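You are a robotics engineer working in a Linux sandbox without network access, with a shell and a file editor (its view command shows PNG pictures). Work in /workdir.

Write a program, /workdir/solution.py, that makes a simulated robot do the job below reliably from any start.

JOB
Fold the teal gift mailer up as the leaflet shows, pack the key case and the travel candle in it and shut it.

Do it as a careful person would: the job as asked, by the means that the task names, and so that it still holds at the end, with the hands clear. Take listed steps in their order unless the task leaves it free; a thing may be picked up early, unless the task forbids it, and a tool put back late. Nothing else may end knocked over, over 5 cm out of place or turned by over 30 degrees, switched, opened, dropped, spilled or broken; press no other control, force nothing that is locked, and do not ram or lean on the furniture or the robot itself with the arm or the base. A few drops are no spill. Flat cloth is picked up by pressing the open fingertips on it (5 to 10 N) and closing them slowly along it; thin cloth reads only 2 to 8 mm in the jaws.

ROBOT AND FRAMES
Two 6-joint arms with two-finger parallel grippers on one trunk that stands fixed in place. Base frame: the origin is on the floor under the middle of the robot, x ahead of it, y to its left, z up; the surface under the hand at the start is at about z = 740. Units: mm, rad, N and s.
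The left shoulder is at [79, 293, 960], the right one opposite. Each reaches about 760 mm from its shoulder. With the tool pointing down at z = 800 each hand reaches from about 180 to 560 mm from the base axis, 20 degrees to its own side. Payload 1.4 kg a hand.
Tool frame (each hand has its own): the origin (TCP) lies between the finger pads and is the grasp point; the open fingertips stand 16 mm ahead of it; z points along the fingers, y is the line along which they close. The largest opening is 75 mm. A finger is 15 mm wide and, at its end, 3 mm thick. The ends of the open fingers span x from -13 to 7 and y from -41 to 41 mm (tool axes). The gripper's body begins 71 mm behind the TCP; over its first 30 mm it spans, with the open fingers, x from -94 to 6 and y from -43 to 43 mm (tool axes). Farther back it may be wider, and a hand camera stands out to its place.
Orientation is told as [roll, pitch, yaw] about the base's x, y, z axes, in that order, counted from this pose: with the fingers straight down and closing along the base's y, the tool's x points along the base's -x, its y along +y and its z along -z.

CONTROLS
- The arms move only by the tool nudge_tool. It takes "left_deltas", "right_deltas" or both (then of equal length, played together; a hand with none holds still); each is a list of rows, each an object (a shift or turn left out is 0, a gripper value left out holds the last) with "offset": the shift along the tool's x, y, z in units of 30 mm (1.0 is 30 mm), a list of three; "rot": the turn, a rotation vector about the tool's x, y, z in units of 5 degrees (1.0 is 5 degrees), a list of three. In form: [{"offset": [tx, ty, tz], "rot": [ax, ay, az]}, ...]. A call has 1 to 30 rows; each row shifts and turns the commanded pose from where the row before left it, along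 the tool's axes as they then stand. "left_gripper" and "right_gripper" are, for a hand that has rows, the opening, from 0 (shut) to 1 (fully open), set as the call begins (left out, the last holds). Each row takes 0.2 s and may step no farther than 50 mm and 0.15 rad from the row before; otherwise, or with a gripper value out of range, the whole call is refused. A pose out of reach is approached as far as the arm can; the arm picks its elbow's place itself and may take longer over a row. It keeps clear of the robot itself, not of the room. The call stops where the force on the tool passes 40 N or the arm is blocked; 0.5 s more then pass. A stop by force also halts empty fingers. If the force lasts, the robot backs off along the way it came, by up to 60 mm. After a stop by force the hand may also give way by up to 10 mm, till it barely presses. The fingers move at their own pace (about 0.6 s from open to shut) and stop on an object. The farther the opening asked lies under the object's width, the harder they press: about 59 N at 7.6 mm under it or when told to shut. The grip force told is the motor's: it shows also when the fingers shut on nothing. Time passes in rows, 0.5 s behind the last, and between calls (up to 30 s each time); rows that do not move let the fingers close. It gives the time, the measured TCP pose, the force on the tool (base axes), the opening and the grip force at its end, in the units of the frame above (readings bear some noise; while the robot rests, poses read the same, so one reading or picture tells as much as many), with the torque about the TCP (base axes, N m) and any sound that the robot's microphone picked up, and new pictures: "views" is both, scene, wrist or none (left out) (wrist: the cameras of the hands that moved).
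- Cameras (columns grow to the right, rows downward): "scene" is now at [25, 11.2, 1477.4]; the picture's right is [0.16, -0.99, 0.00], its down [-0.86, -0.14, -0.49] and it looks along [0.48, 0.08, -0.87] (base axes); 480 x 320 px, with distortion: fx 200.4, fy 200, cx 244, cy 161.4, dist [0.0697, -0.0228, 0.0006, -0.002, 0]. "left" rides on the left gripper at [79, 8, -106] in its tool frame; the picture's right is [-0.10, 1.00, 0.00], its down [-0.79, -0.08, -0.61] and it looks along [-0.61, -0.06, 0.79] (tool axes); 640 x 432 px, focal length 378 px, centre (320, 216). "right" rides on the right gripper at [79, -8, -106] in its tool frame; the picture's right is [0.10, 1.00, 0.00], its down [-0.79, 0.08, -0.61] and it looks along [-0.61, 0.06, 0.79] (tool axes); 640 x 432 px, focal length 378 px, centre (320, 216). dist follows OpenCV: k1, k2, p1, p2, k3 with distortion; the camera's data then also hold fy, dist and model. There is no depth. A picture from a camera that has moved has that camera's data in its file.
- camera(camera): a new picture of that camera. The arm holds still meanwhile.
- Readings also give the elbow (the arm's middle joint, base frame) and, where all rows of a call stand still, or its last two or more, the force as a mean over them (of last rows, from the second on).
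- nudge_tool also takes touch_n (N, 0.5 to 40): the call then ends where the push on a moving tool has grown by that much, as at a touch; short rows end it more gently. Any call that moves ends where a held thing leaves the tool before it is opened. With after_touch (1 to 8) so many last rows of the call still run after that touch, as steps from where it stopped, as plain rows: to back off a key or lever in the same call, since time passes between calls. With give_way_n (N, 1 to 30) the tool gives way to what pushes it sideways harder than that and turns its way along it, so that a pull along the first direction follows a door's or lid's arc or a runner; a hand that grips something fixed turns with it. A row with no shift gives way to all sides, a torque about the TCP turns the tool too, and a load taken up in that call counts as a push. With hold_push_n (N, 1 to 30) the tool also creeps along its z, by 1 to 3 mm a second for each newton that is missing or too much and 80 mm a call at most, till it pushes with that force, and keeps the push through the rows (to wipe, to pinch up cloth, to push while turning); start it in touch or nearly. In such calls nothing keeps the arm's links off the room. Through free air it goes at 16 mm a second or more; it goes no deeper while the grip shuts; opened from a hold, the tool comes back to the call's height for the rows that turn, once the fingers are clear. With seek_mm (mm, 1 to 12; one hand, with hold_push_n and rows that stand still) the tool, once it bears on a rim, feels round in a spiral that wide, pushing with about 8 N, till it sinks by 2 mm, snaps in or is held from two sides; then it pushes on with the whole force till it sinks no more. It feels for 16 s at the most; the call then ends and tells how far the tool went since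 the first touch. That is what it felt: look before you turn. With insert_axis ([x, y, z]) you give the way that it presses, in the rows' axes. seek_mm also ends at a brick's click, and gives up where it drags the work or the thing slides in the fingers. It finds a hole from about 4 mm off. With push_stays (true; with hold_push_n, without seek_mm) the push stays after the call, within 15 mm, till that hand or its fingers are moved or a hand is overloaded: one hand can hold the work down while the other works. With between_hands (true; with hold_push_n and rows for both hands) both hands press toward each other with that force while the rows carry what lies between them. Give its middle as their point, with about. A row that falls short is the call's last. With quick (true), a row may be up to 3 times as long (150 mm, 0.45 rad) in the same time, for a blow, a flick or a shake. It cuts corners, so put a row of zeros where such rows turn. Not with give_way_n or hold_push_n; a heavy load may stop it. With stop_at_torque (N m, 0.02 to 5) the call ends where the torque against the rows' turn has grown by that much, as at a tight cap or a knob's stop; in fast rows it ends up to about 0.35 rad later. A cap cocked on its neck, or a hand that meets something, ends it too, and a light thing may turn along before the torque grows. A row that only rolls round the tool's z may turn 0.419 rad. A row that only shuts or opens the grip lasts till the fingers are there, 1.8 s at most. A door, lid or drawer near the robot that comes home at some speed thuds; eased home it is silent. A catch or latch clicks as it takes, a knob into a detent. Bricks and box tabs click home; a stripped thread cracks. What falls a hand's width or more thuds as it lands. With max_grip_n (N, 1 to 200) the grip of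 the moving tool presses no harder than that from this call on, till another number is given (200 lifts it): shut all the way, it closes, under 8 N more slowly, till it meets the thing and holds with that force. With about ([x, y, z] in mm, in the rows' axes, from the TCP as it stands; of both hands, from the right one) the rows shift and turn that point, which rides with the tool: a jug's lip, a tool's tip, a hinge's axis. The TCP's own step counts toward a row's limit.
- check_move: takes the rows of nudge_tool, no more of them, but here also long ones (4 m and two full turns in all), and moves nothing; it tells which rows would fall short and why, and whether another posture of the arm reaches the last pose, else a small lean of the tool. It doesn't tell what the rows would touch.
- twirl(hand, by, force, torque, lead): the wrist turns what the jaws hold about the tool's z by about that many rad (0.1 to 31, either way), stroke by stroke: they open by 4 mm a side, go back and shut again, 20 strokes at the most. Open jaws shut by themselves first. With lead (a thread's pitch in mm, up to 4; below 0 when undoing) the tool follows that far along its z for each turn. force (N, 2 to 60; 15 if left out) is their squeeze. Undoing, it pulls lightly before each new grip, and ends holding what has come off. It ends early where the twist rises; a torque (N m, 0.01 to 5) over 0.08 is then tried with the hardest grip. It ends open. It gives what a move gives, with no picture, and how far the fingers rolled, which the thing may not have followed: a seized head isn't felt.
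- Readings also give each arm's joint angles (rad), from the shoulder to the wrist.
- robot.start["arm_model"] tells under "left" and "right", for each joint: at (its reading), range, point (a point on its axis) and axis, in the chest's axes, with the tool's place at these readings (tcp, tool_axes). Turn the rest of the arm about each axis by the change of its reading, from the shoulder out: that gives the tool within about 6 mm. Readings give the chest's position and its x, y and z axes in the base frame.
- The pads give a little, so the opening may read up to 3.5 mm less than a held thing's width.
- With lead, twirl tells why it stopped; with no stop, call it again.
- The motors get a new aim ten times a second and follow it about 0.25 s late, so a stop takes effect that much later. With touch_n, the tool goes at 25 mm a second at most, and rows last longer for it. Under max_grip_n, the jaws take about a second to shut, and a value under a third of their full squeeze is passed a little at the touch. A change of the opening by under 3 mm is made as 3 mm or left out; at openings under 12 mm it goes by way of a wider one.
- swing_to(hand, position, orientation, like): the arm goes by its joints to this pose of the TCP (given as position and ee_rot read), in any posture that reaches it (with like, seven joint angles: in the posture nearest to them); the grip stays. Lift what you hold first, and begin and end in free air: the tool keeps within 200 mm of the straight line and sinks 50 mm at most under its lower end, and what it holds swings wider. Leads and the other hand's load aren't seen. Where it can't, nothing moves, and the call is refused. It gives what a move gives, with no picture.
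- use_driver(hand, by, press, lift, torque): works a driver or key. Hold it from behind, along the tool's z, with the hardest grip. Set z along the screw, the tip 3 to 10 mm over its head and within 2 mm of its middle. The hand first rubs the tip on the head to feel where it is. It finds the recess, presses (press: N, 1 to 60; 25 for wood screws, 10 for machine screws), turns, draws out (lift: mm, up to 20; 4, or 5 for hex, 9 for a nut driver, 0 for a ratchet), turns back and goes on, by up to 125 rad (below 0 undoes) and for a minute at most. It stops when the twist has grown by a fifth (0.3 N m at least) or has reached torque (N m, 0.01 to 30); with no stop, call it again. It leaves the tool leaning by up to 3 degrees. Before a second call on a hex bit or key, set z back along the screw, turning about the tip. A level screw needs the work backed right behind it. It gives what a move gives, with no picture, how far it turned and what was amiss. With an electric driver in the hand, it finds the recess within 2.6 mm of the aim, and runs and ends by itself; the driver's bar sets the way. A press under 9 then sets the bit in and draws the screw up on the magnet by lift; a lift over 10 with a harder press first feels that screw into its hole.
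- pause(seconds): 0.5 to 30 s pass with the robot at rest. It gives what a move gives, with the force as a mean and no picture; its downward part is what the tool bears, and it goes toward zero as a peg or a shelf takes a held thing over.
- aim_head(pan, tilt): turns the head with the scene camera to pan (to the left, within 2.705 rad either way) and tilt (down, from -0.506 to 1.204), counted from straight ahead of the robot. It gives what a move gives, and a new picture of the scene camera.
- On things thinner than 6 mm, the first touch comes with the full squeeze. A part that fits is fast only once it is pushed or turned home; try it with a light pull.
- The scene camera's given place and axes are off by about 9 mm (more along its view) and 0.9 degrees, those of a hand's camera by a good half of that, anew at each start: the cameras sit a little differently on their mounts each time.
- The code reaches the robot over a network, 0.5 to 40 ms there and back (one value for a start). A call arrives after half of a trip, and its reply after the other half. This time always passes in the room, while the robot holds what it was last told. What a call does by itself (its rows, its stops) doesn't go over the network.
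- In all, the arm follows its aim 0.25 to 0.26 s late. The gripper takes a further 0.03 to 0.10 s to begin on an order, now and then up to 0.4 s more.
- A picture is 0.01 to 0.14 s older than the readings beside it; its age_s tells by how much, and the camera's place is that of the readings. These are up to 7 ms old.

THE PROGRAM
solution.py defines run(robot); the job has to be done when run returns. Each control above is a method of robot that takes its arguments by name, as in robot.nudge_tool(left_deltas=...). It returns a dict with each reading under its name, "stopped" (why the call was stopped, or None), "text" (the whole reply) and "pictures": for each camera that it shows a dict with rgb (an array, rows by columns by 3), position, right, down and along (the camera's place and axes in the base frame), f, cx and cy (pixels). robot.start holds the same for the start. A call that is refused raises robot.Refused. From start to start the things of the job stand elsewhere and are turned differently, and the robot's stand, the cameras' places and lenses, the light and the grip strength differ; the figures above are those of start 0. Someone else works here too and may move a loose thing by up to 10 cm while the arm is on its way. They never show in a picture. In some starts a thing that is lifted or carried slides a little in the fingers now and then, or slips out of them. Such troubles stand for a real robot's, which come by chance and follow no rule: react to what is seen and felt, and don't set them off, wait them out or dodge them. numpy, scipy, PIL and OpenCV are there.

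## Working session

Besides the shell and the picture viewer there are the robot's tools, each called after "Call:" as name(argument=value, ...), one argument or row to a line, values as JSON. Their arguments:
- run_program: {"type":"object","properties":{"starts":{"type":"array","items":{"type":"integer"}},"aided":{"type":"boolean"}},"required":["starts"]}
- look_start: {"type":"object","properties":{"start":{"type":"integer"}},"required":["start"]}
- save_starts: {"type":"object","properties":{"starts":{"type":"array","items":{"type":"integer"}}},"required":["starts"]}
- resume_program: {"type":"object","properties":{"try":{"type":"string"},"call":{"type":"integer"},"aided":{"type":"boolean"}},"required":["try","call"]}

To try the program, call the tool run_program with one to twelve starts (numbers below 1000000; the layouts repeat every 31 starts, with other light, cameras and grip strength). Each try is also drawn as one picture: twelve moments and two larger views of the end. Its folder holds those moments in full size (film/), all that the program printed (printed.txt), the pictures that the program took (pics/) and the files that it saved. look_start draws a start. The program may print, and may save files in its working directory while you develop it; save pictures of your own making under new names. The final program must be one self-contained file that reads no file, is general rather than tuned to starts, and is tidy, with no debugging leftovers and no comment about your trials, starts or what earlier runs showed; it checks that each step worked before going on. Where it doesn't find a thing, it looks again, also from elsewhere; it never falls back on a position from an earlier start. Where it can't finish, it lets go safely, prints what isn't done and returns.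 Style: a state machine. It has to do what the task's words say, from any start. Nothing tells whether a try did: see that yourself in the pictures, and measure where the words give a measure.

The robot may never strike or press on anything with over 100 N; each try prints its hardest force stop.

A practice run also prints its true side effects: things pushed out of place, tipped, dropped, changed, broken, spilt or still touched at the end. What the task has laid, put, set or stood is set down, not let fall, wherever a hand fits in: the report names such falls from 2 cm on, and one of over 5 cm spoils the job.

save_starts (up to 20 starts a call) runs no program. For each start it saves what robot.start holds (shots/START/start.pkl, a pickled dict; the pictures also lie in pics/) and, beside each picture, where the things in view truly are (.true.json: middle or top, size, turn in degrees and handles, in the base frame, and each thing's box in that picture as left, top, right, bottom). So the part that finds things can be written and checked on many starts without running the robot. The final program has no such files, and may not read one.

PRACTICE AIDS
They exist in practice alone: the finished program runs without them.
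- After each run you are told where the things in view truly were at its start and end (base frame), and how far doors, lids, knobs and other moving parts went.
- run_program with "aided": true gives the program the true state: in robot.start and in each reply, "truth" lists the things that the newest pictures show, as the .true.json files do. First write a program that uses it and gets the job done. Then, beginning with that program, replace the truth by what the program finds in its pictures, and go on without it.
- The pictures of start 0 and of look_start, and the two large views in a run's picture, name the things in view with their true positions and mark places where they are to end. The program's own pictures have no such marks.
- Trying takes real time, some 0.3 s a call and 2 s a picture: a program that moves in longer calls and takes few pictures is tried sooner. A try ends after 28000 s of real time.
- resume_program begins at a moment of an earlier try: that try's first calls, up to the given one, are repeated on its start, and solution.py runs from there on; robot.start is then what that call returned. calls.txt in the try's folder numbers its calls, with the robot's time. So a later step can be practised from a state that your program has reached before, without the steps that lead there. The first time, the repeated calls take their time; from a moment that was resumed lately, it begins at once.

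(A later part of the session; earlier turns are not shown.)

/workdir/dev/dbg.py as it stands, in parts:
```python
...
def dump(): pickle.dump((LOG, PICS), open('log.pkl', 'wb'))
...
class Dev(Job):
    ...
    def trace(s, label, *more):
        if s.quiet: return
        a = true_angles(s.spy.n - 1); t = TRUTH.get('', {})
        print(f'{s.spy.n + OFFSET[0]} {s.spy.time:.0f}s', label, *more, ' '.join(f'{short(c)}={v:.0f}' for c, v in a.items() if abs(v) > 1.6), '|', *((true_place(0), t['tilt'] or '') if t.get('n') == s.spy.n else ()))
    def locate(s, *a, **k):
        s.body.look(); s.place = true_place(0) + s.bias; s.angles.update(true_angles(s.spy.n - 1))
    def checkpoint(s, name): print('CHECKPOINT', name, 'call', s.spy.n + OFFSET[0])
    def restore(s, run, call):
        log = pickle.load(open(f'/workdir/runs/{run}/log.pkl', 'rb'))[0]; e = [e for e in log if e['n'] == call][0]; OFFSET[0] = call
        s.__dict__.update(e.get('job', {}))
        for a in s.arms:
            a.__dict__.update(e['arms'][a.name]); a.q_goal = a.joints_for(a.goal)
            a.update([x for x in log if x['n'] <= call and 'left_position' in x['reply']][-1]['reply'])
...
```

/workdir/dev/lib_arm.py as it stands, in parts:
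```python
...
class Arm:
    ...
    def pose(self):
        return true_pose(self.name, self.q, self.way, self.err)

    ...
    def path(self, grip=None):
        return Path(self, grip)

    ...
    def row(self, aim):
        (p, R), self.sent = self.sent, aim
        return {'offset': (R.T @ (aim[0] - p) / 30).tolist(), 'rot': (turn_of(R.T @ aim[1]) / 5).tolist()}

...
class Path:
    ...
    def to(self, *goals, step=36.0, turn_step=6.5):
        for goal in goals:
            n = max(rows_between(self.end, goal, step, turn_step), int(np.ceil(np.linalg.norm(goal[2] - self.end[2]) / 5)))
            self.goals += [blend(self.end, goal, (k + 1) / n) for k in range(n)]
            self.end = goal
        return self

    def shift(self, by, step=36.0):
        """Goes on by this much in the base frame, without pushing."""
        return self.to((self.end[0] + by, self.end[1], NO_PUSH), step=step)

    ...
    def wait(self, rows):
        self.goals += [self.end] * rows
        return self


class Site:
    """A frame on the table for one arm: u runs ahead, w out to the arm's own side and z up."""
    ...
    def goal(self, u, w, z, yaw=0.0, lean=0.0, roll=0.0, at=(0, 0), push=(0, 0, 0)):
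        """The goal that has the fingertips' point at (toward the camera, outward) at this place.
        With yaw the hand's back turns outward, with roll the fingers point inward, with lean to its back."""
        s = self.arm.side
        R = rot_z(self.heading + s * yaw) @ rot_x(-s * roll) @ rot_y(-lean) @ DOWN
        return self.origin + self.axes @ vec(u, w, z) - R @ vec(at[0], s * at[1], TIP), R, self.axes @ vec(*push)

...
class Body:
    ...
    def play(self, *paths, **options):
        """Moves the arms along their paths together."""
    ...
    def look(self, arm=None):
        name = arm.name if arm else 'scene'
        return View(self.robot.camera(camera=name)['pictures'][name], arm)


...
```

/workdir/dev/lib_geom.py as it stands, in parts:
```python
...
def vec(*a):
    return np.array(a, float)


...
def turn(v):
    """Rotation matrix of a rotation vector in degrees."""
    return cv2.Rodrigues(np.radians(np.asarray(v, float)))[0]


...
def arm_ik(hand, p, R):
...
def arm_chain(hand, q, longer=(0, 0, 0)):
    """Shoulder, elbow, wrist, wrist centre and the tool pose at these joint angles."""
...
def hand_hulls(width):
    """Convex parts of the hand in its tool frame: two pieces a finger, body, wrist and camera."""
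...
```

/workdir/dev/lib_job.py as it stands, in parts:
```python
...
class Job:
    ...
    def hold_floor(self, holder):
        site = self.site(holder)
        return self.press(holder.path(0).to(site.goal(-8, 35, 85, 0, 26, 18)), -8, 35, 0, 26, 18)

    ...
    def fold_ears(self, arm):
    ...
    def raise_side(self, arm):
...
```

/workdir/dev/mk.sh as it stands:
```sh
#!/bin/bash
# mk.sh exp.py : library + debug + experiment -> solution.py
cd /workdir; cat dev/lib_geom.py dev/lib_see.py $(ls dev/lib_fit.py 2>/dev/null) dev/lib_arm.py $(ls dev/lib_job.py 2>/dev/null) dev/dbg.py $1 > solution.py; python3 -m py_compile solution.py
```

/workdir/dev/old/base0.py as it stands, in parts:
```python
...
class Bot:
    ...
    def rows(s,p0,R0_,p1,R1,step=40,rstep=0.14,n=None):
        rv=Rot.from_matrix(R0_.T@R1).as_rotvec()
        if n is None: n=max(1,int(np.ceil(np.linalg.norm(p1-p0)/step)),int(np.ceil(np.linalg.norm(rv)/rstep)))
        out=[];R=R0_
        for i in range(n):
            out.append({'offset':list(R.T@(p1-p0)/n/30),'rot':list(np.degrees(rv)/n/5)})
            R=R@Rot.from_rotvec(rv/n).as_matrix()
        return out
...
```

Call:
resume_program(
  try="runs/037_start29",
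  call=43,
  aided=true,
)

```text
start 29: the program ran to its end; ended at 149 s after 19 calls; force stops 0; side effects: none; picture: runs/038_start29/film.png
truly, at the start (base frame, mm): teal gift mailer middle [440.0, 5.0, 741.0], turned 9.0 degrees; key case middle [272.0, 291.0, 748.0], turned 137.0 degrees; teal gift mailer inside top [440.0, 9.0, 743.0], turned 9.0 degrees; travel candle middle [431.0, -344.0, 749.0], turned -137.0 degrees; teal gift mailer left lid wing middle [318.0, 149.0, 741.0], turned to 0.0 degrees (shut 90.0, open 0.0); teal gift mailer lid middle [416.0, 164.0, 741.0], turned to -0.0 degrees (shut 90.0, open 0.0); teal gift mailer left front ear middle [346.0, -90.0, 741.0], turned to -0.0 degrees (shut 90.0, open 0.0); teal gift mailer tuck flap middle [404.0, 238.0, 741.0], turned to -0.0 degrees (shut 90.0, open 0.0); teal gift mailer left back ear middle [322.0, 67.0, 741.0], turned to 0.0 degrees (shut 90.0, open 0.0); teal gift mailer back wall middle [428.0, 85.0, 741.0], turned to -0.0 degrees (shut 90.0, open 0.0); teal gift mailer front wall middle [452.0, -75.0, 741.0], turned to 0.0 degrees (shut 90.0, open 0.0); teal gift mailer left outer wall middle [324.0, -13.0, 741.0], turned to -0.0 degrees (shut 90.0, open 0.0); teal gift mailer left wall top middle [291.0, -18.0, 741.0], turned to -0.0 degrees (shut 90.0, open 0.0); teal gift mailer right lid wing middle [513.0, 179.0, 741.0], turned to 0.0 degrees (shut 90.0, open 0.0); teal gift mailer left inner wall middle [259.0, -23.0, 741.0], turned to -0.0 degrees (shut 90.0, open 0.0); teal gift mailer right back ear middle [534.0, 100.0, 741.0], turned to 0.0 degrees (shut 90.0, open 0.0)
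truly, at the end (base frame, mm): teal gift mailer middle [379.0, -6.0, 741.0], turned -90.0 degrees; key case middle [272.0, 291.0, 748.0], turned 137.0 degrees; teal gift mailer inside top [383.0, -6.0, 743.0], turned -90.0 degrees; travel candle middle [431.0, -344.0, 749.0], turned -137.0 degrees; teal gift mailer front wall middle [322.0, -6.0, 770.0], turned to 79.3 degrees (shut 90.0, open 0.0); teal gift mailer left front ear middle [322.0, 102.0, 769.0], turned to -0.1 degrees (shut 90.0, open 0.0); teal gift mailer lid middle [464.0, -5.0, 845.0], turned to 0.4 degrees (shut 90.0, open 0.0); teal gift mailer left outer wall middle [379.0, 112.0, 742.0], turned to 0.1 degrees (shut 90.0, open 0.0); teal gift mailer back wall middle [440.0, -5.0, 770.0], turned to 72.1 degrees (shut 90.0, open 0.0); teal gift mailer left lid wing middle [463.0, 93.0, 845.0], turned to 0.3 degrees (shut 90.0, open 0.0); teal gift mailer left back ear middle [439.0, 102.0, 768.0], turned to -1.3 degrees (shut 90.0, open 0.0); teal gift mailer left wall top middle [378.0, 145.0, 742.0], turned to -0.5 degrees (shut 90.0, open 0.0); teal gift mailer right front ear middle [323.0, -113.0, 769.0], turned to -0.1 degrees (shut 90.0, open 0.0); teal gift mailer tuck flap middle [486.0, -5.0, 918.0], turned to 1.3 degrees (shut 90.0, open 0.0); teal gift mailer left inner wall middle [378.0, 177.0, 742.0], turned to 0.5 degrees (shut 90.0, open 0.0); teal gift mailer right lid wing middle [464.0, -104.0, 845.0], turned to 0.0 degrees (shut 90.0, open 0.0)
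truly, parts that move: teal gift mailer left lid wing turns from 90 (shut) to 0 (open) degrees: 0 at the start, 0 to 0.3 on the way, 0.3 at the end; teal gift mailer lid turns from 90 (shut) to 0 (open) degrees: -0 at the start, -0 to 11.5 on the way, 0.4 at the end; teal gift mailer left front ear turns from 90 (shut) to 0 (open) degrees: -0 at the start, -0.1 to -0 on the way, -0.1 at the end; teal gift mailer tuck flap turns from 90 (shut) to 0 (open) degrees: -0 at the start, -0 to 1.7 on the way, 1.3 at the end; teal gift mailer left back ear turns from 90 (shut) to 0 (open) degrees: 0 at the start, -2.4 to 0.1 on the way, -1.3 at the end; teal gift mailer back wall turns from 90 (shut) to 0 (open) degrees: -0 at the start, -0 to 136.2 on the way, 72.1 at the end; teal gift mailer front wall turns from 90 (shut) to 0 (open) degrees: 0 at the start, 0 to 134.2 on the way, 79.3 at the end; teal gift mailer left outer wall turns from 90 (shut) to 0 (open) degrees: -0 at the start, -0 to 0.9 on the way, 0.1 at the end
50 98s under [-31.1 255.7  13.2] fr=79 ba=4 li=3 | [440.6   5.    8.5] 
51 103s up fr=79 ba=26 tu=2 | [440.6   5.    8.5] 
52 110s held fr=79 ba=26 | [440.5   4.9   8.8] 
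53 114s over [-30.1 -99.3 116.5] fr=79 ba=135 li=12 | [440.5   4.9   8.8] 
55 133s free fr=79 ba=74 | [440.5   4.9   8.8] 
CHECKPOINT back call 56
59 143s pinched 18.9 fr=80 ba=74 | [440.4   6.    8.5] 
61 149s turned fr=79 ba=72 | [379.2  -5.6 -89.9] 
CHECKPOINT turned call 62
62 149s now fr=79 ba=72 | [379.4  -5.5 -89.7]
```

```bash
cd /workdir
cat > dev/x.py <<'E'
def experiment(j):
    j.restore('038_start29', 62)
    j.play(j.hold_floor(j.left)); j.body.look()
    j.fold_ears(j.right); j.body.look(j.right); j.locate(); j.checkpoint('ears')
    j.raise_side(j.right)
    j.body.look(j.right); j.body.look(j.left)
    j.play(j.right.path(30).wait(3).shift((0, 0, 70), step=15), max_grip_n=200); j.trace('released'); j.body.look(j.right); j.locate()
E
dev/mk.sh dev/x.py
```

```text
(no output)
```

Call:
resume_program(
  try="runs/038_start29",
  call=62,
  aided=true,
)

```text
start 29: the program ran to its end; ended at 155 s after 1 calls; force stops 0; side effects: gift is still touched; picture: runs/039_start29/film.png
truly, at the start (base frame, mm): teal gift mailer middle [440.0, 5.0, 741.0], turned 9.0 degrees; key case middle [272.0, 291.0, 748.0], turned 137.0 degrees; teal gift mailer inside top [440.0, 9.0, 743.0], turned 9.0 degrees; travel candle middle [431.0, -344.0, 749.0], turned -137.0 degrees; teal gift mailer left lid wing middle [318.0, 149.0, 741.0], turned to 0.0 degrees (shut 90.0, open 0.0); teal gift mailer lid middle [416.0, 164.0, 741.0], turned to -0.0 degrees (shut 90.0, open 0.0); teal gift mailer left front ear middle [346.0, -90.0, 741.0], turned to -0.0 degrees (shut 90.0, open 0.0); teal gift mailer tuck flap middle [404.0, 238.0, 741.0], turned to -0.0 degrees (shut 90.0, open 0.0); teal gift mailer left back ear middle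 [322.0, 67.0, 741.0], turned to 0.0 degrees (shut 90.0, open 0.0); teal gift mailer back wall middle [428.0, 85.0, 741.0], turned to -0.0 degrees (shut 90.0, open 0.0); teal gift mailer front wall middle [452.0, -75.0, 741.0], turned to 0.0 degrees (shut 90.0, open 0.0); teal gift mailer left outer wall middle [324.0, -13.0, 741.0], turned to -0.0 degrees (shut 90.0, open 0.0); teal gift mailer left wall top middle [291.0, -18.0, 741.0], turned to -0.0 degrees (shut 90.0, open 0.0); teal gift mailer right lid wing middle [513.0, 179.0, 741.0], turned to 0.0 degrees (shut 90.0, open 0.0); teal gift mailer left inner wall middle [259.0, -23.0, 741.0], turned to -0.0 degrees (shut 90.0, open 0.0); teal gift mailer right back ear middle [534.0, 100.0, 741.0], turned to 0.0 degrees (shut 90.0, open 0.0)
truly, at the end (base frame, mm): teal gift mailer middle [379.0, -6.0, 741.0], turned -90.0 degrees; key case middle [272.0, 291.0, 748.0], turned 137.0 degrees; teal gift mailer inside top [383.0, -6.0, 743.0], turned -90.0 degrees; travel candle middle [431.0, -344.0, 749.0], turned -137.0 degrees; teal gift mailer front wall middle [322.0, -6.0, 770.0], turned to 79.3 degrees (shut 90.0, open 0.0); teal gift mailer left front ear middle [322.0, 101.0, 769.0], turned to -0.1 degrees (shut 90.0, open 0.0); teal gift mailer left outer wall middle [379.0, 112.0, 742.0], turned to 0.1 degrees (shut 90.0, open 0.0); teal gift mailer back wall middle [440.0, -6.0, 770.0], turned to 72.1 degrees (shut 90.0, open 0.0); teal gift mailer left back ear middle [439.0, 102.0, 768.0], turned to -1.3 degrees (shut 90.0, open 0.0); teal gift mailer left wall top middle [379.0, 145.0, 742.0], turned to -0.5 degrees (shut 90.0, open 0.0); teal gift mailer lid middle [464.0, -5.0, 845.0],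 turned to 0.4 degrees (shut 90.0, open 0.0); teal gift mailer left inner wall middle [379.0, 177.0, 742.0], turned to 0.5 degrees (shut 90.0, open 0.0); teal gift mailer left lid wing middle [463.0, 93.0, 845.0], turned to 0.3 degrees (shut 90.0, open 0.0); teal gift mailer right front ear middle [323.0, -113.0, 769.0], turned to -0.1 degrees (shut 90.0, open 0.0); teal gift mailer right outer wall middle [380.0, -124.0, 742.0], turned to 0.2 degrees (shut 90.0, open 0.0); teal gift mailer right back ear middle [440.0, -113.0, 768.0], turned to -1.3 degrees (shut 90.0, open 0.0)
truly, parts that move: teal gift mailer left lid wing turns from 90 (shut) to 0 (open) degrees: 0 at the start, 0 to 0.3 on the way, 0.3 at the end; teal gift mailer lid turns from 90 (shut) to 0 (open) degrees: -0 at the start, -0 to 11.5 on the way, 0.4 at the end; teal gift mailer left front ear turns from 90 (shut) to 0 (open) degrees: -0 at the start, -0.1 to -0 on the way, -0.1 at the end; teal gift mailer tuck flap turns from 90 (shut) to 0 (open) degrees: -0 at the start, -0 to 1.7 on the way, 1.3 at the end; teal gift mailer left back ear turns from 90 (shut) to 0 (open) degrees: 0 at the start, -2.4 to 0.1 on the way, -1.3 at the end; teal gift mailer back wall turns from 90 (shut) to 0 (open) degrees: -0 at the start, -0 to 136.2 on the way, 72.1 at the end; teal gift mailer front wall turns from 90 (shut) to 0 (open) degrees: 0 at the start, 0 to 88.1 on the way, 79.3 at the end; teal gift mailer left outer wall turns from 90 (shut) to 0 (open) degrees: -0 at the start, -0 to 0.1 on the way, 0.1 at the end
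FAIL stopped: None ["left hand out of reach, approached as far as the arm can: row 24 (row 24: the arm would meet the robot's body; short by 15.0 mm and 0.052 rad)"]
```

```bash
cd /workdir; cat > /tmp/u.py <<'E'
exec(open('/workdir/dev/dry.py').read())
for run,n in (('039_start29','left'),('034_start29','right')):
    log=pickle.load(open(f'/workdir/runs/{run}/log.pkl','rb'))[0]
    e=log[-1];rows=e['kw'][n+'_deltas'];print(len(rows),e['reply']['text'].split('\n')[15:18])
    p,R=e['arms'][n]['sent']
    P=[(p,R)]
    for r in rows[::-1]:
        R=R@turn(vec(*r['rot'])*5).T;p=p-R@vec(*r['offset'])*30;P.append((p,R))
    P=P[::-1]
    for k in ((22,23,24) if n=='left' else (28,29,30)):
        p,R=P[k];print(k,p,'chain',*arm_chain(n,arm_ik(n,p,R))[1:4],'cam',p+R@vec(79,0,-106),'z',R[:,2].round(2).tolist())
E
python3 /tmp/u.py; ls dev/old; grep -l check_move dev/old/*; grep -rl "check_move" runs/*/calls.txt
```

```text
24 ['right_grasp_force: 40.7', 'right_joint angles: [-0.058, 0.178, 0.0, 2.157, 0.845, 1.583, -0.4]', 'right_elbow: [126.8, -304.0, 1220.0]']
22 [322.   70.5 720.7] chain [ 191.4  193.5 1177.9] [289.5 113.9 959.5] [309.4  97.8 890.1] cam [212.8  80.5 794.5] z [0.33, -0.15, -0.93]
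23 [302.4  88.2 708.1] chain [ 195.5  190.2 1174.2] [286.7 116.2 950.9] [301.4 104.3 879.4] cam [198.5  93.5 789.7] z [0.26, -0.08, -0.96]
24 [282.3 106.2 697.9] chain [ 199.5  186.9 1170.3] [283.6 118.7 942.5] [293.1 111.  869.5] cam [184.2 106.4 786.6] z [0.19, -0.02, -0.98]
30 ['right_joint angles: [1.079, 0.522, 0.0, 2.396, -0.311, 1.852, -0.794]', 'right_elbow: [131.0, -165.9, 1189.0]', "right hand out of reach, approached as far as the arm can: row 30 (row 30: the arm would meet the robot's body; short by 24.0 mm and 0.087 rad)"]
28 [266.5 -56.1 723.9] chain [ 136.6 -157.  1182.4] [181.5 -73.2 948.7] [194.3 -49.2 879.9] cam [ 248.7 -154.2  810.7] z [0.36, 0.21, -0.91]
29 [250.9 -73.  711.5] chain [ 138.8 -152.8 1179.3] [179.8 -76.2 942.5] [189.9 -57.4 871.6] cam [ 239.4 -166.2  804.6] z [0.3, 0.16, -0.94]
30 [234.8 -90.7 701.1] chain [ 141.  -148.7 1176.1] [178.1 -79.4 936.4] [185.3 -66.  864. ] cam [ 229.9 -178.5  799.8] z [0.23, 0.11, -0.97]
ba.py
base0.py
cal1.py
cal2.py
coll.py
coll2.py
core.py
e1.py
e10.py
e11.py
e12.py
e2.py
e3.py
e4.py
e5.py
e6.py
e7.py
e8.py
e9.py
fing.py
flatfit.py
kin.py
lib_arm_v1.py
stiff.py
t1.py
dev/old/e7.py
runs/019_start3/calls.txt
runs/020_start3/calls.txt
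```

```bash
cd /workdir; cat > dev/x.py <<'E'
def experiment(j):
    import re, time
    L, R = j.arms; rb = j.spy.r; rng = np.random.default_rng(1); out = []
    j.play(*(a.path(0).to(Site(a).goal(380, 300, 120)) for a in j.arms))
    def rows(a, poses):
        keep = a.sent; r = [a.row(p) for p in poses]; a.sent = keep; return r
    def check(**paths):
        t = rb.check_move(**{n + '_deltas': rows(getattr(j, n), p) for n, p in paths.items()})['text']
        m = re.findall(r'row (\d+): ([^;]*)', t)
        return t, m
    t0 = time.time()
    for k in range(70):
        o = (rng.uniform(-100, 30), rng.uniform(-10, 45), rng.uniform(-25, 45)); y = rng.uniform(-80, 300); z = rng.uniform(-40, 120)
        P = [Site(L).goal(x, y, z, *o)[:2] for x in np.r_[420, np.linspace(380, 156, 29)]]
        t, m = check(left=P); out.append(('body', P, None, t))
        if k < 2: print(t)
    for w in (0, 46):
        j.play(*(a.path(w).wait(4) for a in j.arms))
        for k in range(70):
            g = []
            for a in j.arms:
                o = (rng.choice([0, 0, -90, -45]) + rng.uniform(-15, 15), rng.uniform(0, 35), rng.uniform(-15, 45)); x = rng.uniform(330, 440); z = rng.choice([0, 0, 50, 120]) + rng.uniform(-20, 20)
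                g.append([Site(a).goal(x, y, z, *o)[:2] for y in np.r_[200, np.linspace(110, -30, 29)]])
            t, m = check(left=g[0], right=g[1]); out.append((w, g[0], g[1], t))
            if k < 1: print(t)
    print(time.time() - t0); pickle.dump(out, open('coll.pkl', 'wb'))
E
dev/mk.sh dev/x.py
```

```text
(no output)
```

Call:
run_program(
  starts=[29],
  aided=true,
)

```text
start 29: the program ran to its end; ended at 7 s after 213 calls; force stops 0; side effects: none; picture: runs/040_start29/film.png
truly, at the start (base frame, mm): teal gift mailer middle [440.0, 5.0, 741.0], turned 9.0 degrees; key case middle [272.0, 291.0, 748.0], turned 137.0 degrees; teal gift mailer inside top [440.0, 9.0, 743.0], turned 9.0 degrees; travel candle middle [431.0, -344.0, 749.0], turned -137.0 degrees; teal gift mailer left lid wing middle [318.0, 149.0, 741.0], turned to 0.0 degrees (shut 90.0, open 0.0); teal gift mailer lid middle [416.0, 164.0, 741.0], turned to -0.0 degrees (shut 90.0, open 0.0); teal gift mailer left front ear middle [346.0, -90.0, 741.0], turned to -0.0 degrees (shut 90.0, open 0.0); teal gift mailer tuck flap middle [404.0, 238.0, 741.0], turned to -0.0 degrees (shut 90.0, open 0.0); teal gift mailer left back ear middle [322.0, 67.0, 741.0], turned to 0.0 degrees (shut 90.0, open 0.0); teal gift mailer back wall middle [428.0, 85.0, 741.0], turned to -0.0 degrees (shut 90.0, open 0.0); teal gift mailer front wall middle [452.0, -75.0, 741.0], turned to 0.0 degrees (shut 90.0, open 0.0); teal gift mailer left outer wall middle [324.0, -13.0, 741.0], turned to -0.0 degrees (shut 90.0, open 0.0); teal gift mailer left wall top middle [291.0, -18.0, 741.0], turned to -0.0 degrees (shut 90.0, open 0.0); teal gift mailer right lid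 wing middle [513.0, 179.0, 741.0], turned to 0.0 degrees (shut 90.0, open 0.0); teal gift mailer left inner wall middle [259.0, -23.0, 741.0], turned to -0.0 degrees (shut 90.0, open 0.0); teal gift mailer right back ear middle [534.0, 100.0, 741.0], turned to 0.0 degrees (shut 90.0, open 0.0)
truly, at the end (base frame, mm): teal gift mailer middle [440.0, 5.0, 741.0], turned 9.0 degrees; key case middle [272.0, 291.0, 748.0], turned 137.0 degrees; teal gift mailer inside top [440.0, 9.0, 743.0], turned 9.0 degrees; travel candle middle [431.0, -344.0, 749.0], turned -137.0 degrees; teal gift mailer tuck flap middle [404.0, 238.0, 741.0], turned to -0.0 degrees (shut 90.0, open 0.0); teal gift mailer lid middle [416.0, 164.0, 741.0], turned to -0.0 degrees (shut 90.0, open 0.0); teal gift mailer left lid wing middle [318.0, 149.0, 741.0], turned to 0.0 degrees (shut 90.0, open 0.0); teal gift mailer right lid wing middle [513.0, 179.0, 741.0], turned to 0.0 degrees (shut 90.0, open 0.0); teal gift mailer left front ear middle [346.0, -90.0, 741.0], turned to -0.0 degrees (shut 90.0, open 0.0); teal gift mailer back wall middle [428.0, 85.0, 741.0], turned to -0.0 degrees (shut 90.0, open 0.0); teal gift mailer front wall middle [452.0, -75.0, 741.0], turned to 0.0 degrees (shut 90.0, open 0.0); teal gift mailer left back ear middle [322.0, 67.0, 741.0], turned to 0.0 degrees (shut 90.0, open 0.0); teal gift mailer right back ear middle [534.0, 100.0, 741.0], turned to 0.0 degrees (shut 90.0, open 0.0); teal gift mailer left outer wall middle [324.0, -13.0, 741.0], turned to -0.0 degrees (shut 90.0, open 0.0); teal gift mailer left wall top middle [291.0, -18.0, 741.0], turned to -0.0 degrees (shut 90.0, open 0.0); mailer leaflet middle [710.0, 295.0, 873.0], turned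 -72.0 degrees
truly, parts that move: teal gift mailer left lid wing turns from 90 (shut) to 0 (open) degrees: 0 at the start, 0 to 0 on the way, 0 at the end; teal gift mailer lid turns from 90 (shut) to 0 (open) degrees: -0 at the start, -0 to -0 on the way, -0 at the end; teal gift mailer left front ear turns from 90 (shut) to 0 (open) degrees: -0 at the start, -0 to -0 on the way, -0 at the end; teal gift mailer tuck flap turns from 90 (shut) to 0 (open) degrees: -0 at the start, -0 to -0 on the way, -0 at the end; teal gift mailer left back ear turns from 90 (shut) to 0 (open) degrees: 0 at the start, 0 to 0 on the way, 0 at the end; teal gift mailer back wall turns from 90 (shut) to 0 (open) degrees: -0 at the start, -0 to -0 on the way, -0 at the end; teal gift mailer front wall turns from 90 (shut) to 0 (open) degrees: 0 at the start, 0 to 0 on the way, 0 at the end; teal gift mailer left outer wall turns from 90 (shut) to 0 (open) degrees: -0 at the start, -0 to -0 on the way, -0 at the end
left hand would fall short: row 12, 13, 14, 15, 16, 17, 18, 19, 20, 21, 22, 23, 24, 25, 26, 27, 28, 29, 30 (row 12: joint 3 at its end (1 is at the shoulder); short by 11.0 mm and 0.0 rad; no clear posture reaches the last pose from here)
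left hand would fall short: row 20, 21, 22, 23, 24, 25, 26, 27, 28, 29, 30 (row 20: the arm would meet the robot's body; short by 6.0 mm and 0.0 rad; no clear posture reaches the last pose from here)
every row is in reach
every row is in reach
39.87861180305481
```

```bash
cd /workdir; cat > /tmp/u.py <<'E'
exec(open('/workdir/dev/dry.py').read())
import re
from scipy.spatial.distance import cdist
out=pickle.load(open('/workdir/runs/040_start29/coll.pkl','rb'))
def pts(h):
    c=ConvexHull(h);P=[]
    for s in c.simplices:
        for a in np.linspace(0,1,5):
            for b in np.linspace(0,1-a,5):P.append(a*h[s[0]]+b*h[s[1]]+(1-a-b)*h[s[2]])
    return np.unique(np.round(P),axis=0)
H={w:[pts(h) for h in hand_hulls(w)] for w in (0,46)}
rows=[]
for kind,A,B,t in out:
    m=re.search(r'row (\d+): ([^;]*); short by ([\d.]+)',t)
    if not m or 'meet' not in m[2]: continue
    k=int(m[1])-1
    if kind=='body':
        p,R=A[k];ch=arm_chain('left',arm_ik('left',p,R));c=p+R@vec(79,0,-106)
        rows.append((round(c[2]),k,m[3],'cam',c.round().tolist(),'wc',ch[3].round().tolist(),'w4',ch[2].round().tolist(),'tcp',p.round().tolist()))
for r in sorted(rows):print(*r[1:])
E
python3 /tmp/u.py
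```

```text
27 8.0 cam [183.0, 103.0, 755.0] wc [224.0, 50.0, 875.0] w4 [203.0, 82.0, 939.0] tcp [175.0, -26.0, 729.0]
19 6.0 cam [143.0, 226.0, 757.0] wc [195.0, 186.0, 877.0] w4 [162.0, 213.0, 937.0] tcp [231.0, 135.0, 716.0]
19 4.0 cam [202.0, 250.0, 758.0] wc [180.0, 194.0, 881.0] w4 [143.0, 227.0, 936.0] tcp [232.0, 123.0, 733.0]
16 7.0 cam [133.0, 309.0, 763.0] wc [211.0, 376.0, 854.0] w4 [192.0, 366.0, 924.0] tcp [253.0, 284.0, 714.0]
10 5.0 cam [186.0, -85.0, 780.0] wc [253.0, -24.0, 883.0] w4 [240.0, -3.0, 953.0] tcp [301.0, -54.0, 721.0]
11 9.0 cam [178.0, 199.0, 781.0] wc [265.0, 207.0, 887.0] w4 [239.0, 219.0, 956.0] tcp [294.0, 209.0, 718.0]
18 7.0 cam [221.0, 70.0, 783.0] wc [178.0, -14.0, 882.0] w4 [164.0, 23.0, 945.0] tcp [239.0, -48.0, 725.0]
9 7.0 cam [184.0, 239.0, 787.0] wc [248.0, 202.0, 902.0] w4 [215.0, 220.0, 966.0] tcp [308.0, 224.0, 743.0]
12 6.0 cam [185.0, 252.0, 798.0] wc [288.0, 231.0, 886.0] w4 [274.0, 235.0, 958.0] tcp [288.0, 262.0, 717.0]
20 7.0 cam [220.0, 197.0, 802.0] wc [190.0, 133.0, 919.0] w4 [163.0, 167.0, 979.0] tcp [225.0, 71.0, 762.0]
16 8.0 cam [176.0, 297.0, 815.0] wc [239.0, 288.0, 936.0] w4 [208.0, 290.0, 1003.0] tcp [256.0, 193.0, 793.0]
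26 6.0 cam [169.0, 147.0, 816.0] wc [256.0, 86.0, 903.0] w4 [243.0, 100.0, 974.0] tcp [184.0, 29.0, 757.0]
11 4.0 cam [185.0, 133.0, 817.0] wc [265.0, 156.0, 927.0] w4 [225.0, 184.0, 982.0] tcp [294.0, 67.0, 782.0]
26 8.0 cam [188.0, 354.0, 818.0] wc [216.0, 305.0, 943.0] w4 [235.0, 306.0, 1015.0] tcp [182.0, 224.0, 795.0]
10 5.0 cam [188.0, 221.0, 820.0] wc [276.0, 204.0, 923.0] w4 [252.0, 215.0, 992.0] tcp [302.0, 217.0, 754.0]
11 4.0 cam [191.0, -48.0, 821.0] wc [279.0, 30.0, 891.0] w4 [256.0, 58.0, 955.0] tcp [295.0, -50.0, 739.0]
14 6.0 cam [187.0, 191.0, 821.0] wc [287.0, 231.0, 905.0] w4 [279.0, 234.0, 979.0] tcp [274.0, 240.0, 734.0]
14 7.0 cam [183.0, 170.0, 821.0] wc [297.0, 210.0, 886.0] w4 [275.0, 218.0, 956.0] tcp [274.0, 127.0, 737.0]
17 9.0 cam [173.0, 384.0, 824.0] wc [211.0, 295.0, 920.0] w4 [185.0, 296.0, 990.0] tcp [247.0, 301.0, 752.0]
24 7.0 cam [170.0, 230.0, 825.0] wc [279.0, 161.0, 872.0] w4 [287.0, 156.0, 945.0] tcp [200.0, 157.0, 719.0]
18 10.0 cam [172.0, 364.0, 826.0] wc [180.0, 318.0, 955.0] w4 [149.0, 313.0, 1022.0] tcp [238.0, 251.0, 807.0]
11 7.0 cam [185.0, 221.0, 836.0] wc [281.0, 214.0, 934.0] w4 [259.0, 222.0, 1004.0] tcp [295.0, 219.0, 762.0]
17 5.0 cam [185.0, 100.0, 837.0] wc [305.0, 151.0, 879.0] w4 [300.0, 154.0, 953.0] tcp [253.0, 98.0, 724.0]
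18 3.0 cam [180.0, 46.0, 839.0] wc [270.0, -18.0, 919.0] w4 [261.0, -5.0, 992.0] tcp [243.0, -28.0, 750.0]
11 10.0 cam [182.0, 236.0, 842.0] wc [273.0, 299.0, 922.0] w4 [238.0, 299.0, 988.0] tcp [295.0, 191.0, 790.0]
20 8.0 cam [186.0, 243.0, 842.0] wc [171.0, 130.0, 918.0] w4 [158.0, 149.0, 988.0] tcp [223.0, 150.0, 755.0]
20 7.0 cam [173.0, 121.0, 844.0] wc [258.0, 70.0, 939.0] w4 [240.0, 91.0, 1008.0] tcp [228.0, 22.0, 777.0]
24 10.0 cam [164.0, 223.0, 851.0] wc [227.0, 148.0, 947.0] w4 [213.0, 161.0, 1019.0] tcp [197.0, 116.0, 781.0]
9 11.0 cam [181.0, 199.0, 855.0] wc [244.0, 279.0, 947.0] w4 [193.0, 285.0, 1000.0] tcp [307.0, 182.0, 820.0]
21 4.0 cam [178.0, 128.0, 855.0] wc [177.0, 38.0, 958.0] w4 [164.0, 68.0, 1025.0] tcp [216.0, 18.0, 792.0]
21 6.0 cam [167.0, 213.0, 855.0] wc [290.0, 170.0, 897.0] w4 [298.0, 165.0, 971.0] tcp [222.0, 181.0, 739.0]
15 5.0 cam [171.0, 103.0, 860.0] wc [282.0, 128.0, 936.0] w4 [262.0, 143.0, 1005.0] tcp [266.0, 70.0, 775.0]
26 6.0 cam [129.0, 51.0, 866.0] wc [226.0, -29.0, 920.0] w4 [227.0, -31.0, 994.0] tcp [181.0, -3.0, 757.0]
24 8.0 cam [181.0, 352.0, 870.0] wc [193.0, 244.0, 953.0] w4 [185.0, 247.0, 1026.0] tcp [195.0, 255.0, 781.0]
22 4.0 cam [196.0, 81.0, 872.0] wc [179.0, -19.0, 964.0] w4 [171.0, 4.0, 1034.0] tcp [210.0, -25.0, 795.0]
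24 9.0 cam [134.0, 69.0, 874.0] wc [204.0, -37.0, 925.0] w4 [208.0, -45.0, 998.0] tcp [194.0, 25.0, 765.0]
28 8.0 cam [128.0, 341.0, 875.0] wc [239.0, 272.0, 915.0] w4 [255.0, 269.0, 987.0] tcp [167.0, 290.0, 760.0]
25 9.0 cam [184.0, 273.0, 876.0] wc [204.0, 165.0, 958.0] w4 [198.0, 170.0, 1032.0] tcp [189.0, 176.0, 787.0]
25 5.0 cam [81.0, 14.0, 877.0] wc [122.0, -28.0, 1001.0] w4 [115.0, 9.0, 1065.0] tcp [181.0, -66.0, 844.0]
26 7.0 cam [54.0, 71.0, 881.0] wc [124.0, 86.0, 998.0] w4 [112.0, 126.0, 1060.0] tcp [173.0, 25.0, 846.0]
28 6.0 cam [152.0, 345.0, 887.0] wc [259.0, 301.0, 961.0] w4 [293.0, 301.0, 1027.0] tcp [169.0, 224.0, 836.0]
26 5.0 cam [53.0, 193.0, 893.0] wc [131.0, 171.0, 1004.0] w4 [132.0, 168.0, 1078.0] tcp [173.0, 222.0, 845.0]
24 10.0 cam [127.0, 270.0, 910.0] wc [154.0, 155.0, 979.0] w4 [148.0, 164.0, 1052.0] tcp [191.0, 201.0, 818.0]
24 9.0 cam [109.0, 243.0, 910.0] wc [224.0, 265.0, 981.0] w4 [206.0, 269.0, 1052.0] tcp [195.0, 169.0, 841.0]
27 3.0 cam [102.0, 74.0, 911.0] wc [208.0, 56.0, 995.0] w4 [189.0, 87.0, 1060.0] tcp [172.0, -16.0, 843.0]
27 8.0 cam [90.0, 77.0, 916.0] wc [187.0, 41.0, 1006.0] w4 [175.0, 64.0, 1075.0] tcp [170.0, 6.0, 838.0]
28 7.0 cam [126.0, 287.0, 917.0] wc [241.0, 233.0, 967.0] w4 [251.0, 229.0, 1040.0] tcp [167.0, 219.0, 812.0]
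28 10.0 cam [97.0, 173.0, 919.0] wc [216.0, 119.0, 960.0] w4 [227.0, 106.0, 1033.0] tcp [165.0, 173.0, 805.0]
23 9.0 cam [147.0, 336.0, 926.0] wc [159.0, 205.0, 965.0] w4 [155.0, 209.0, 1038.0] tcp [199.0, 283.0, 817.0]
25 9.0 cam [121.0, 242.0, 926.0] wc [237.0, 230.0, 998.0] w4 [226.0, 235.0, 1071.0] tcp [189.0, 158.0, 850.0]
28 8.0 cam [94.0, 75.0, 934.0] wc [217.0, 78.0, 994.0] w4 [201.0, 101.0, 1062.0] tcp [165.0, 7.0, 846.0]
28 8.0 cam [144.0, 144.0, 935.0] wc [246.0, 65.0, 983.0] w4 [248.0, 63.0, 1057.0] tcp [168.0, 67.0, 830.0]
26 4.0 cam [140.0, 264.0, 939.0] wc [185.0, 144.0, 986.0] w4 [189.0, 140.0, 1060.0] tcp [179.0, 208.0, 826.0]
28 6.0 cam [144.0, 397.0, 939.0] wc [180.0, 308.0, 1037.0] w4 [183.0, 308.0, 1111.0] tcp [164.0, 289.0, 866.0]
28 10.0 cam [49.0, -16.0, 942.0] wc [143.0, -35.0, 1039.0] w4 [142.0, -33.0, 1113.0] tcp [159.0, -20.0, 869.0]
28 9.0 cam [85.0, 20.0, 955.0] wc [207.0, 12.0, 1016.0] w4 [206.0, 15.0, 1090.0] tcp [164.0, 9.0, 849.0]
20 7.0 cam [139.0, 314.0, 965.0] wc [256.0, 320.0, 1036.0] w4 [251.0, 320.0, 1110.0] tcp [227.0, 295.0, 868.0]
28 6.0 cam [163.0, 318.0, 965.0] wc [236.0, 219.0, 1026.0] w4 [249.0, 213.0, 1098.0] tcp [168.0, 229.0, 868.0]
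```

```bash
cd /workdir; cat >> /tmp/u.py <<'E'
print('----')
rows=[]
for kind,A,B,t in out:
    if kind=='body':continue
    m=re.search(r'row (\d+): ([^;]*); short by ([\d.]+)',t)
    if m and 'other' not in m[2]: continue
    k=int(m[1])-1 if m else 29
    if k<2:continue
    L,R=A[k],B[k]
    d=sorted((cdist(a@L[1].T+L[0],b@R[1].T+R[0]).min().round(),*sorted((PART[i],PART[j]))) for i,a in enumerate(H[kind]) for j,b in enumerate(H[kind]))
    cl,cr=arm_chain('left',arm_ik('left',*L)),arm_chain('right',arm_ik('right',*R))
    rows.append((d[0][0],kind,'HIT' if m else 'ok','-'.join(d[0][1:]),round(np.linalg.norm(cl[3]-cr[3])),round(np.linalg.norm(cl[2]-cr[2]))))
print('; '.join(' '.join(map(str,r)) for r in sorted(rows)))
E
python3 /tmp/u.py | sed -n '/----/,$p'
```

```text
----
0.0 0 HIT body-rail 121 159; 0.0 0 ok body-cam 83 97; 0.0 0 ok fing-fing 94 140; 0.0 0 ok fing-tip 129 163; 0.0 0 ok rail-wrist 126 148; 0.0 46 HIT body-rail 88 126; 0.0 46 HIT body-rail 137 151; 0.0 46 HIT tip-tip 123 155; 0.0 46 ok body-rail 87 119; 0.0 46 ok cam-wrist 132 147; 0.0 46 ok fing-fing 96 138; 1.0 0 HIT cam-rail 143 176; 1.0 0 ok body-body 88 106; 1.0 0 ok body-body 123 169; 1.0 0 ok body-fing 76 89; 1.0 0 ok body-fing 90 103; 1.0 0 ok body-fing 90 144; 1.0 0 ok body-fing 93 84; 1.0 0 ok body-fing 162 207; 1.0 0 ok body-fing 175 199; 1.0 0 ok body-wrist 107 167; 1.0 0 ok body-wrist 111 148; 1.0 0 ok cam-fing 43 40; 1.0 0 ok cam-rail 55 41; 1.0 0 ok cam-rail 104 91; 1.0 0 ok cam-rail 174 167; 1.0 0 ok cam-wrist 150 143; 1.0 0 ok cam-wrist 151 137; 1.0 0 ok fing-fing 145 195; 1.0 0 ok fing-rail 100 96; 1.0 0 ok fing-wrist 112 151; 1.0 0 ok rail-wrist 58 99; 1.0 46 HIT body-body 127 163; 1.0 46 HIT body-cam 151 151; 1.0 46 HIT body-fing 132 144; 1.0 46 HIT body-fing 197 239; 1.0 46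 HIT body-rail 126 159; 1.0 46 HIT body-tip 159 186; 1.0 46 HIT body-tip 199 222; 1.0 46 HIT body-wrist 117 152; 1.0 46 ok body-body 5 31; 1.0 46 ok body-body 44 58; 1.0 46 ok body-body 47 87; 1.0 46 ok body-body 76 96; 1.0 46 ok body-body 98 87; 1.0 46 ok body-cam 117 119; 1.0 46 ok body-fing 80 95; 1.0 46 ok body-fing 83 114; 1.0 46 ok body-fing 94 101; 1.0 46 ok body-fing 124 137; 1.0 46 ok body-fing 147 179; 1.0 46 ok body-fing 195 252; 1.0 46 ok body-rail 24 25; 1.0 46 ok body-tip 145 157; 1.0 46 ok body-wrist 129 165; 1.0 46 ok fing-fing 49 28; 1.0 46 ok fing-fing 95 132; 1.0 46 ok fing-fing 102 95; 1.0 46 ok fing-fing 133 157; 1.0 46 ok fing-tip 83 84; 1.0 46 ok fing-tip 156 209; 1.0 46 ok fing-wrist 93 117; 1.0 46 ok fing-wrist 97 118; 1.0 46 ok fing-wrist 160 162; 1.0 46 ok fing-wrist 170 191; 2.0 0 HIT body-body 141 164; 2.0 0 HIT body-rail 191 229; 2.0 0 ok body-cam 67 91; 2.0 0 ok body-fing 113 118; 2.0 0 ok body-fing 161 219; 2.0 0 ok body-fing 188 233; 2.0 0 ok body-wrist 105 132; 2.0 0 ok cam-cam 78 55; 2.0 0 ok fing-rail 152 180; 2.0 0 ok rail-wrist 159 192; 2.0 46 HIT body-fing 129 164; 2.0 46 HIT body-rail 124 169; 2.0 46 HIT body-rail 126 140; 2.0 46 ok body-body 55 80; 2.0 46 ok body-body 110 136; 2.0 46 ok body-fing 117 111; 2.0 46 ok cam-fing 81 76; 2.0 46 ok cam-wrist 98 139; 2.0 46 ok fing-wrist 160 173; 3.0 0 HIT fing-rail 169 204; 3.0 0 ok body-fing 105 99; 3.0 0 ok cam-cam 129 117; 3.0 0 ok cam-wrist 147 134; 3.0 46 ok body-wrist 129 125; 4.0 0 ok cam-wrist 149 166; 4.0 46 HIT body-tip 234 269; 6.0 0 HIT body-cam 137 140; 7.0 0 HIT body-tip 217 249; 7.0 0 HIT rail-wrist 160 187; 7.0 46 HIT body-tip 183 203; 8.0 0 ok rail-wrist 143 131; 10.0 0 ok rail-wrist 161 157; 10.0 46 ok body-tip 190 212; 12.0 0 HIT body-wrist 149 174; 13.0 46 HIT fing-wrist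 155 170; 17.0 46 HIT body-tip 246 277; 19.0 0 ok tip-wrist 206 247; 19.0 46 HIT rail-wrist 139 133; 20.0 0 HIT body-rail 136 152; 20.0 46 HIT body-tip 225 269; 21.0 0 ok cam-wrist 198 208; 22.0 0 HIT rail-wrist 185 188; 25.0 0 HIT body-tip 204 224; 27.0 46 HIT rail-tip 215 273; 28.0 46 HIT body-rail 142 158; 28.0 46 HIT body-tip 223 240; 32.0 0 HIT body-tip 193 214; 38.0 0 HIT body-body 140 156; 38.0 46 HIT rail-rail 141 147; 43.0 0 HIT body-rail 152 186; 47.0 46 HIT fing-tip 233 266; 47.0 46 ok cam-rail 193 197
```

```bash
cd /workdir
cat > dev/x.py <<'E'
def experiment(j):
    import re, time
    L, R = j.arms; rb = j.spy.r; rng = np.random.default_rng(1); out = []
    j.play(*(a.path(0).to(Site(a).goal(380, 300, 120)) for a in j.arms))
    def rows(a, poses):
        keep = a.sent; r = [a.row(p) for p in poses]; a.sent = keep; return r
    for w, o in ((0, (0, 20, 15)), (46, (0, 15, 0)), (0, (-90, 15, -15)), (46, (0, 15, 45))):
        j.play(R.path(w).to(Site(R).goal(400, 0, 100, *o)).wait(3), L.path(w))
        for k in range(45):
            o = (rng.choice([0, 0, -90, -45]) + rng.uniform(-15, 15), rng.uniform(0, 35), rng.uniform(-15, 45)); x = rng.uniform(330, 470); z = 100 + rng.choice([0, 0, 60, 120, -70]) + rng.uniform(-20, 20)
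            P = [Site(L).goal(x, y, z, *o)[:2] for y in np.r_[260, np.linspace(190, -50, 29)]]
            out.append((w, P, [R.read] * 30, rb.check_move(left_deltas=rows(L, P))['text']))
    pickle.dump(out, open('coll.pkl', 'wb'))
E
dev/mk.sh dev/x.py
```

```text
(no output)
```

Call:
run_program(
  starts=[29],
  aided=true,
)

```text
start 29: the program ran to its end; ended at 16 s after 185 calls; force stops 0; side effects: none; picture: runs/041_start29/film.png
truly, at the start (base frame, mm): teal gift mailer middle [440.0, 5.0, 741.0], turned 9.0 degrees; key case middle [272.0, 291.0, 748.0], turned 137.0 degrees; teal gift mailer inside top [440.0, 9.0, 743.0], turned 9.0 degrees; travel candle middle [431.0, -344.0, 749.0], turned -137.0 degrees; teal gift mailer left lid wing middle [318.0, 149.0, 741.0], turned to 0.0 degrees (shut 90.0, open 0.0); teal gift mailer lid middle [416.0, 164.0, 741.0], turned to -0.0 degrees (shut 90.0, open 0.0); teal gift mailer left front ear middle [346.0, -90.0, 741.0], turned to -0.0 degrees (shut 90.0, open 0.0); teal gift mailer tuck flap middle [404.0, 238.0, 741.0], turned to -0.0 degrees (shut 90.0, open 0.0); teal gift mailer left back ear middle [322.0, 67.0, 741.0], turned to 0.0 degrees (shut 90.0, open 0.0); teal gift mailer back wall middle [428.0, 85.0, 741.0], turned to -0.0 degrees (shut 90.0, open 0.0); teal gift mailer front wall middle [452.0, -75.0, 741.0], turned to 0.0 degrees (shut 90.0, open 0.0); teal gift mailer left outer wall middle [324.0, -13.0, 741.0], turned to -0.0 degrees (shut 90.0, open 0.0); teal gift mailer left wall top middle [291.0, -18.0, 741.0], turned to -0.0 degrees (shut 90.0, open 0.0); teal gift mailer right lid wing middle [513.0, 179.0, 741.0], turned to 0.0 degrees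 (shut 90.0, open 0.0); teal gift mailer left inner wall middle [259.0, -23.0, 741.0], turned to -0.0 degrees (shut 90.0, open 0.0); teal gift mailer right back ear middle [534.0, 100.0, 741.0], turned to 0.0 degrees (shut 90.0, open 0.0)
truly, at the end (base frame, mm): teal gift mailer middle [440.0, 5.0, 741.0], turned 9.0 degrees; key case middle [272.0, 291.0, 748.0], turned 137.0 degrees; teal gift mailer inside top [440.0, 9.0, 743.0], turned 9.0 degrees; travel candle middle [431.0, -344.0, 749.0], turned -137.0 degrees; teal gift mailer left outer wall middle [324.0, -13.0, 741.0], turned to -0.0 degrees (shut 90.0, open 0.0); teal gift mailer front wall middle [452.0, -75.0, 741.0], turned to 0.0 degrees (shut 90.0, open 0.0); teal gift mailer left front ear middle [346.0, -90.0, 741.0], turned to -0.0 degrees (shut 90.0, open 0.0); teal gift mailer tuck flap middle [404.0, 238.0, 741.0], turned to -0.0 degrees (shut 90.0, open 0.0); teal gift mailer left wall top middle [291.0, -18.0, 741.0], turned to -0.0 degrees (shut 90.0, open 0.0); teal gift mailer back wall middle [428.0, 85.0, 741.0], turned to -0.0 degrees (shut 90.0, open 0.0); teal gift mailer left back ear middle [322.0, 67.0, 741.0], turned to 0.0 degrees (shut 90.0, open 0.0); teal gift mailer left inner wall middle [259.0, -23.0, 741.0], turned to -0.0 degrees (shut 90.0, open 0.0); teal gift mailer lid middle [416.0, 164.0, 741.0], turned to -0.0 degrees (shut 90.0, open 0.0); teal gift mailer right outer wall middle [557.0, 23.0, 741.0], turned to -0.0 degrees (shut 90.0, open 0.0); teal gift mailer right front ear middle [558.0, -57.0, 741.0], turned to -0.0 degrees (shut 90.0, open 0.0); teal gift mailer left lid wing middle [318.0, 149.0, 741.0], turned to 0.0 degrees (shut 90.0, open 0.0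)
truly, parts that move: teal gift mailer left lid wing turns from 90 (shut) to 0 (open) degrees: 0 at the start, 0 to 0 on the way, 0 at the end; teal gift mailer lid turns from 90 (shut) to 0 (open) degrees: -0 at the start, -0 to -0 on the way, -0 at the end; teal gift mailer left front ear turns from 90 (shut) to 0 (open) degrees: -0 at the start, -0 to -0 on the way, -0 at the end; teal gift mailer tuck flap turns from 90 (shut) to 0 (open) degrees: -0 at the start, -0 to -0 on the way, -0 at the end; teal gift mailer left back ear turns from 90 (shut) to 0 (open) degrees: 0 at the start, 0 to 0 on the way, 0 at the end; teal gift mailer back wall turns from 90 (shut) to 0 (open) degrees: -0 at the start, -0 to -0 on the way, -0 at the end; teal gift mailer front wall turns from 90 (shut) to 0 (open) degrees: 0 at the start, 0 to 0 on the way, 0 at the end; teal gift mailer left outer wall turns from 90 (shut) to 0 (open) degrees: -0 at the start, -0 to -0 on the way, -0 at the end
```

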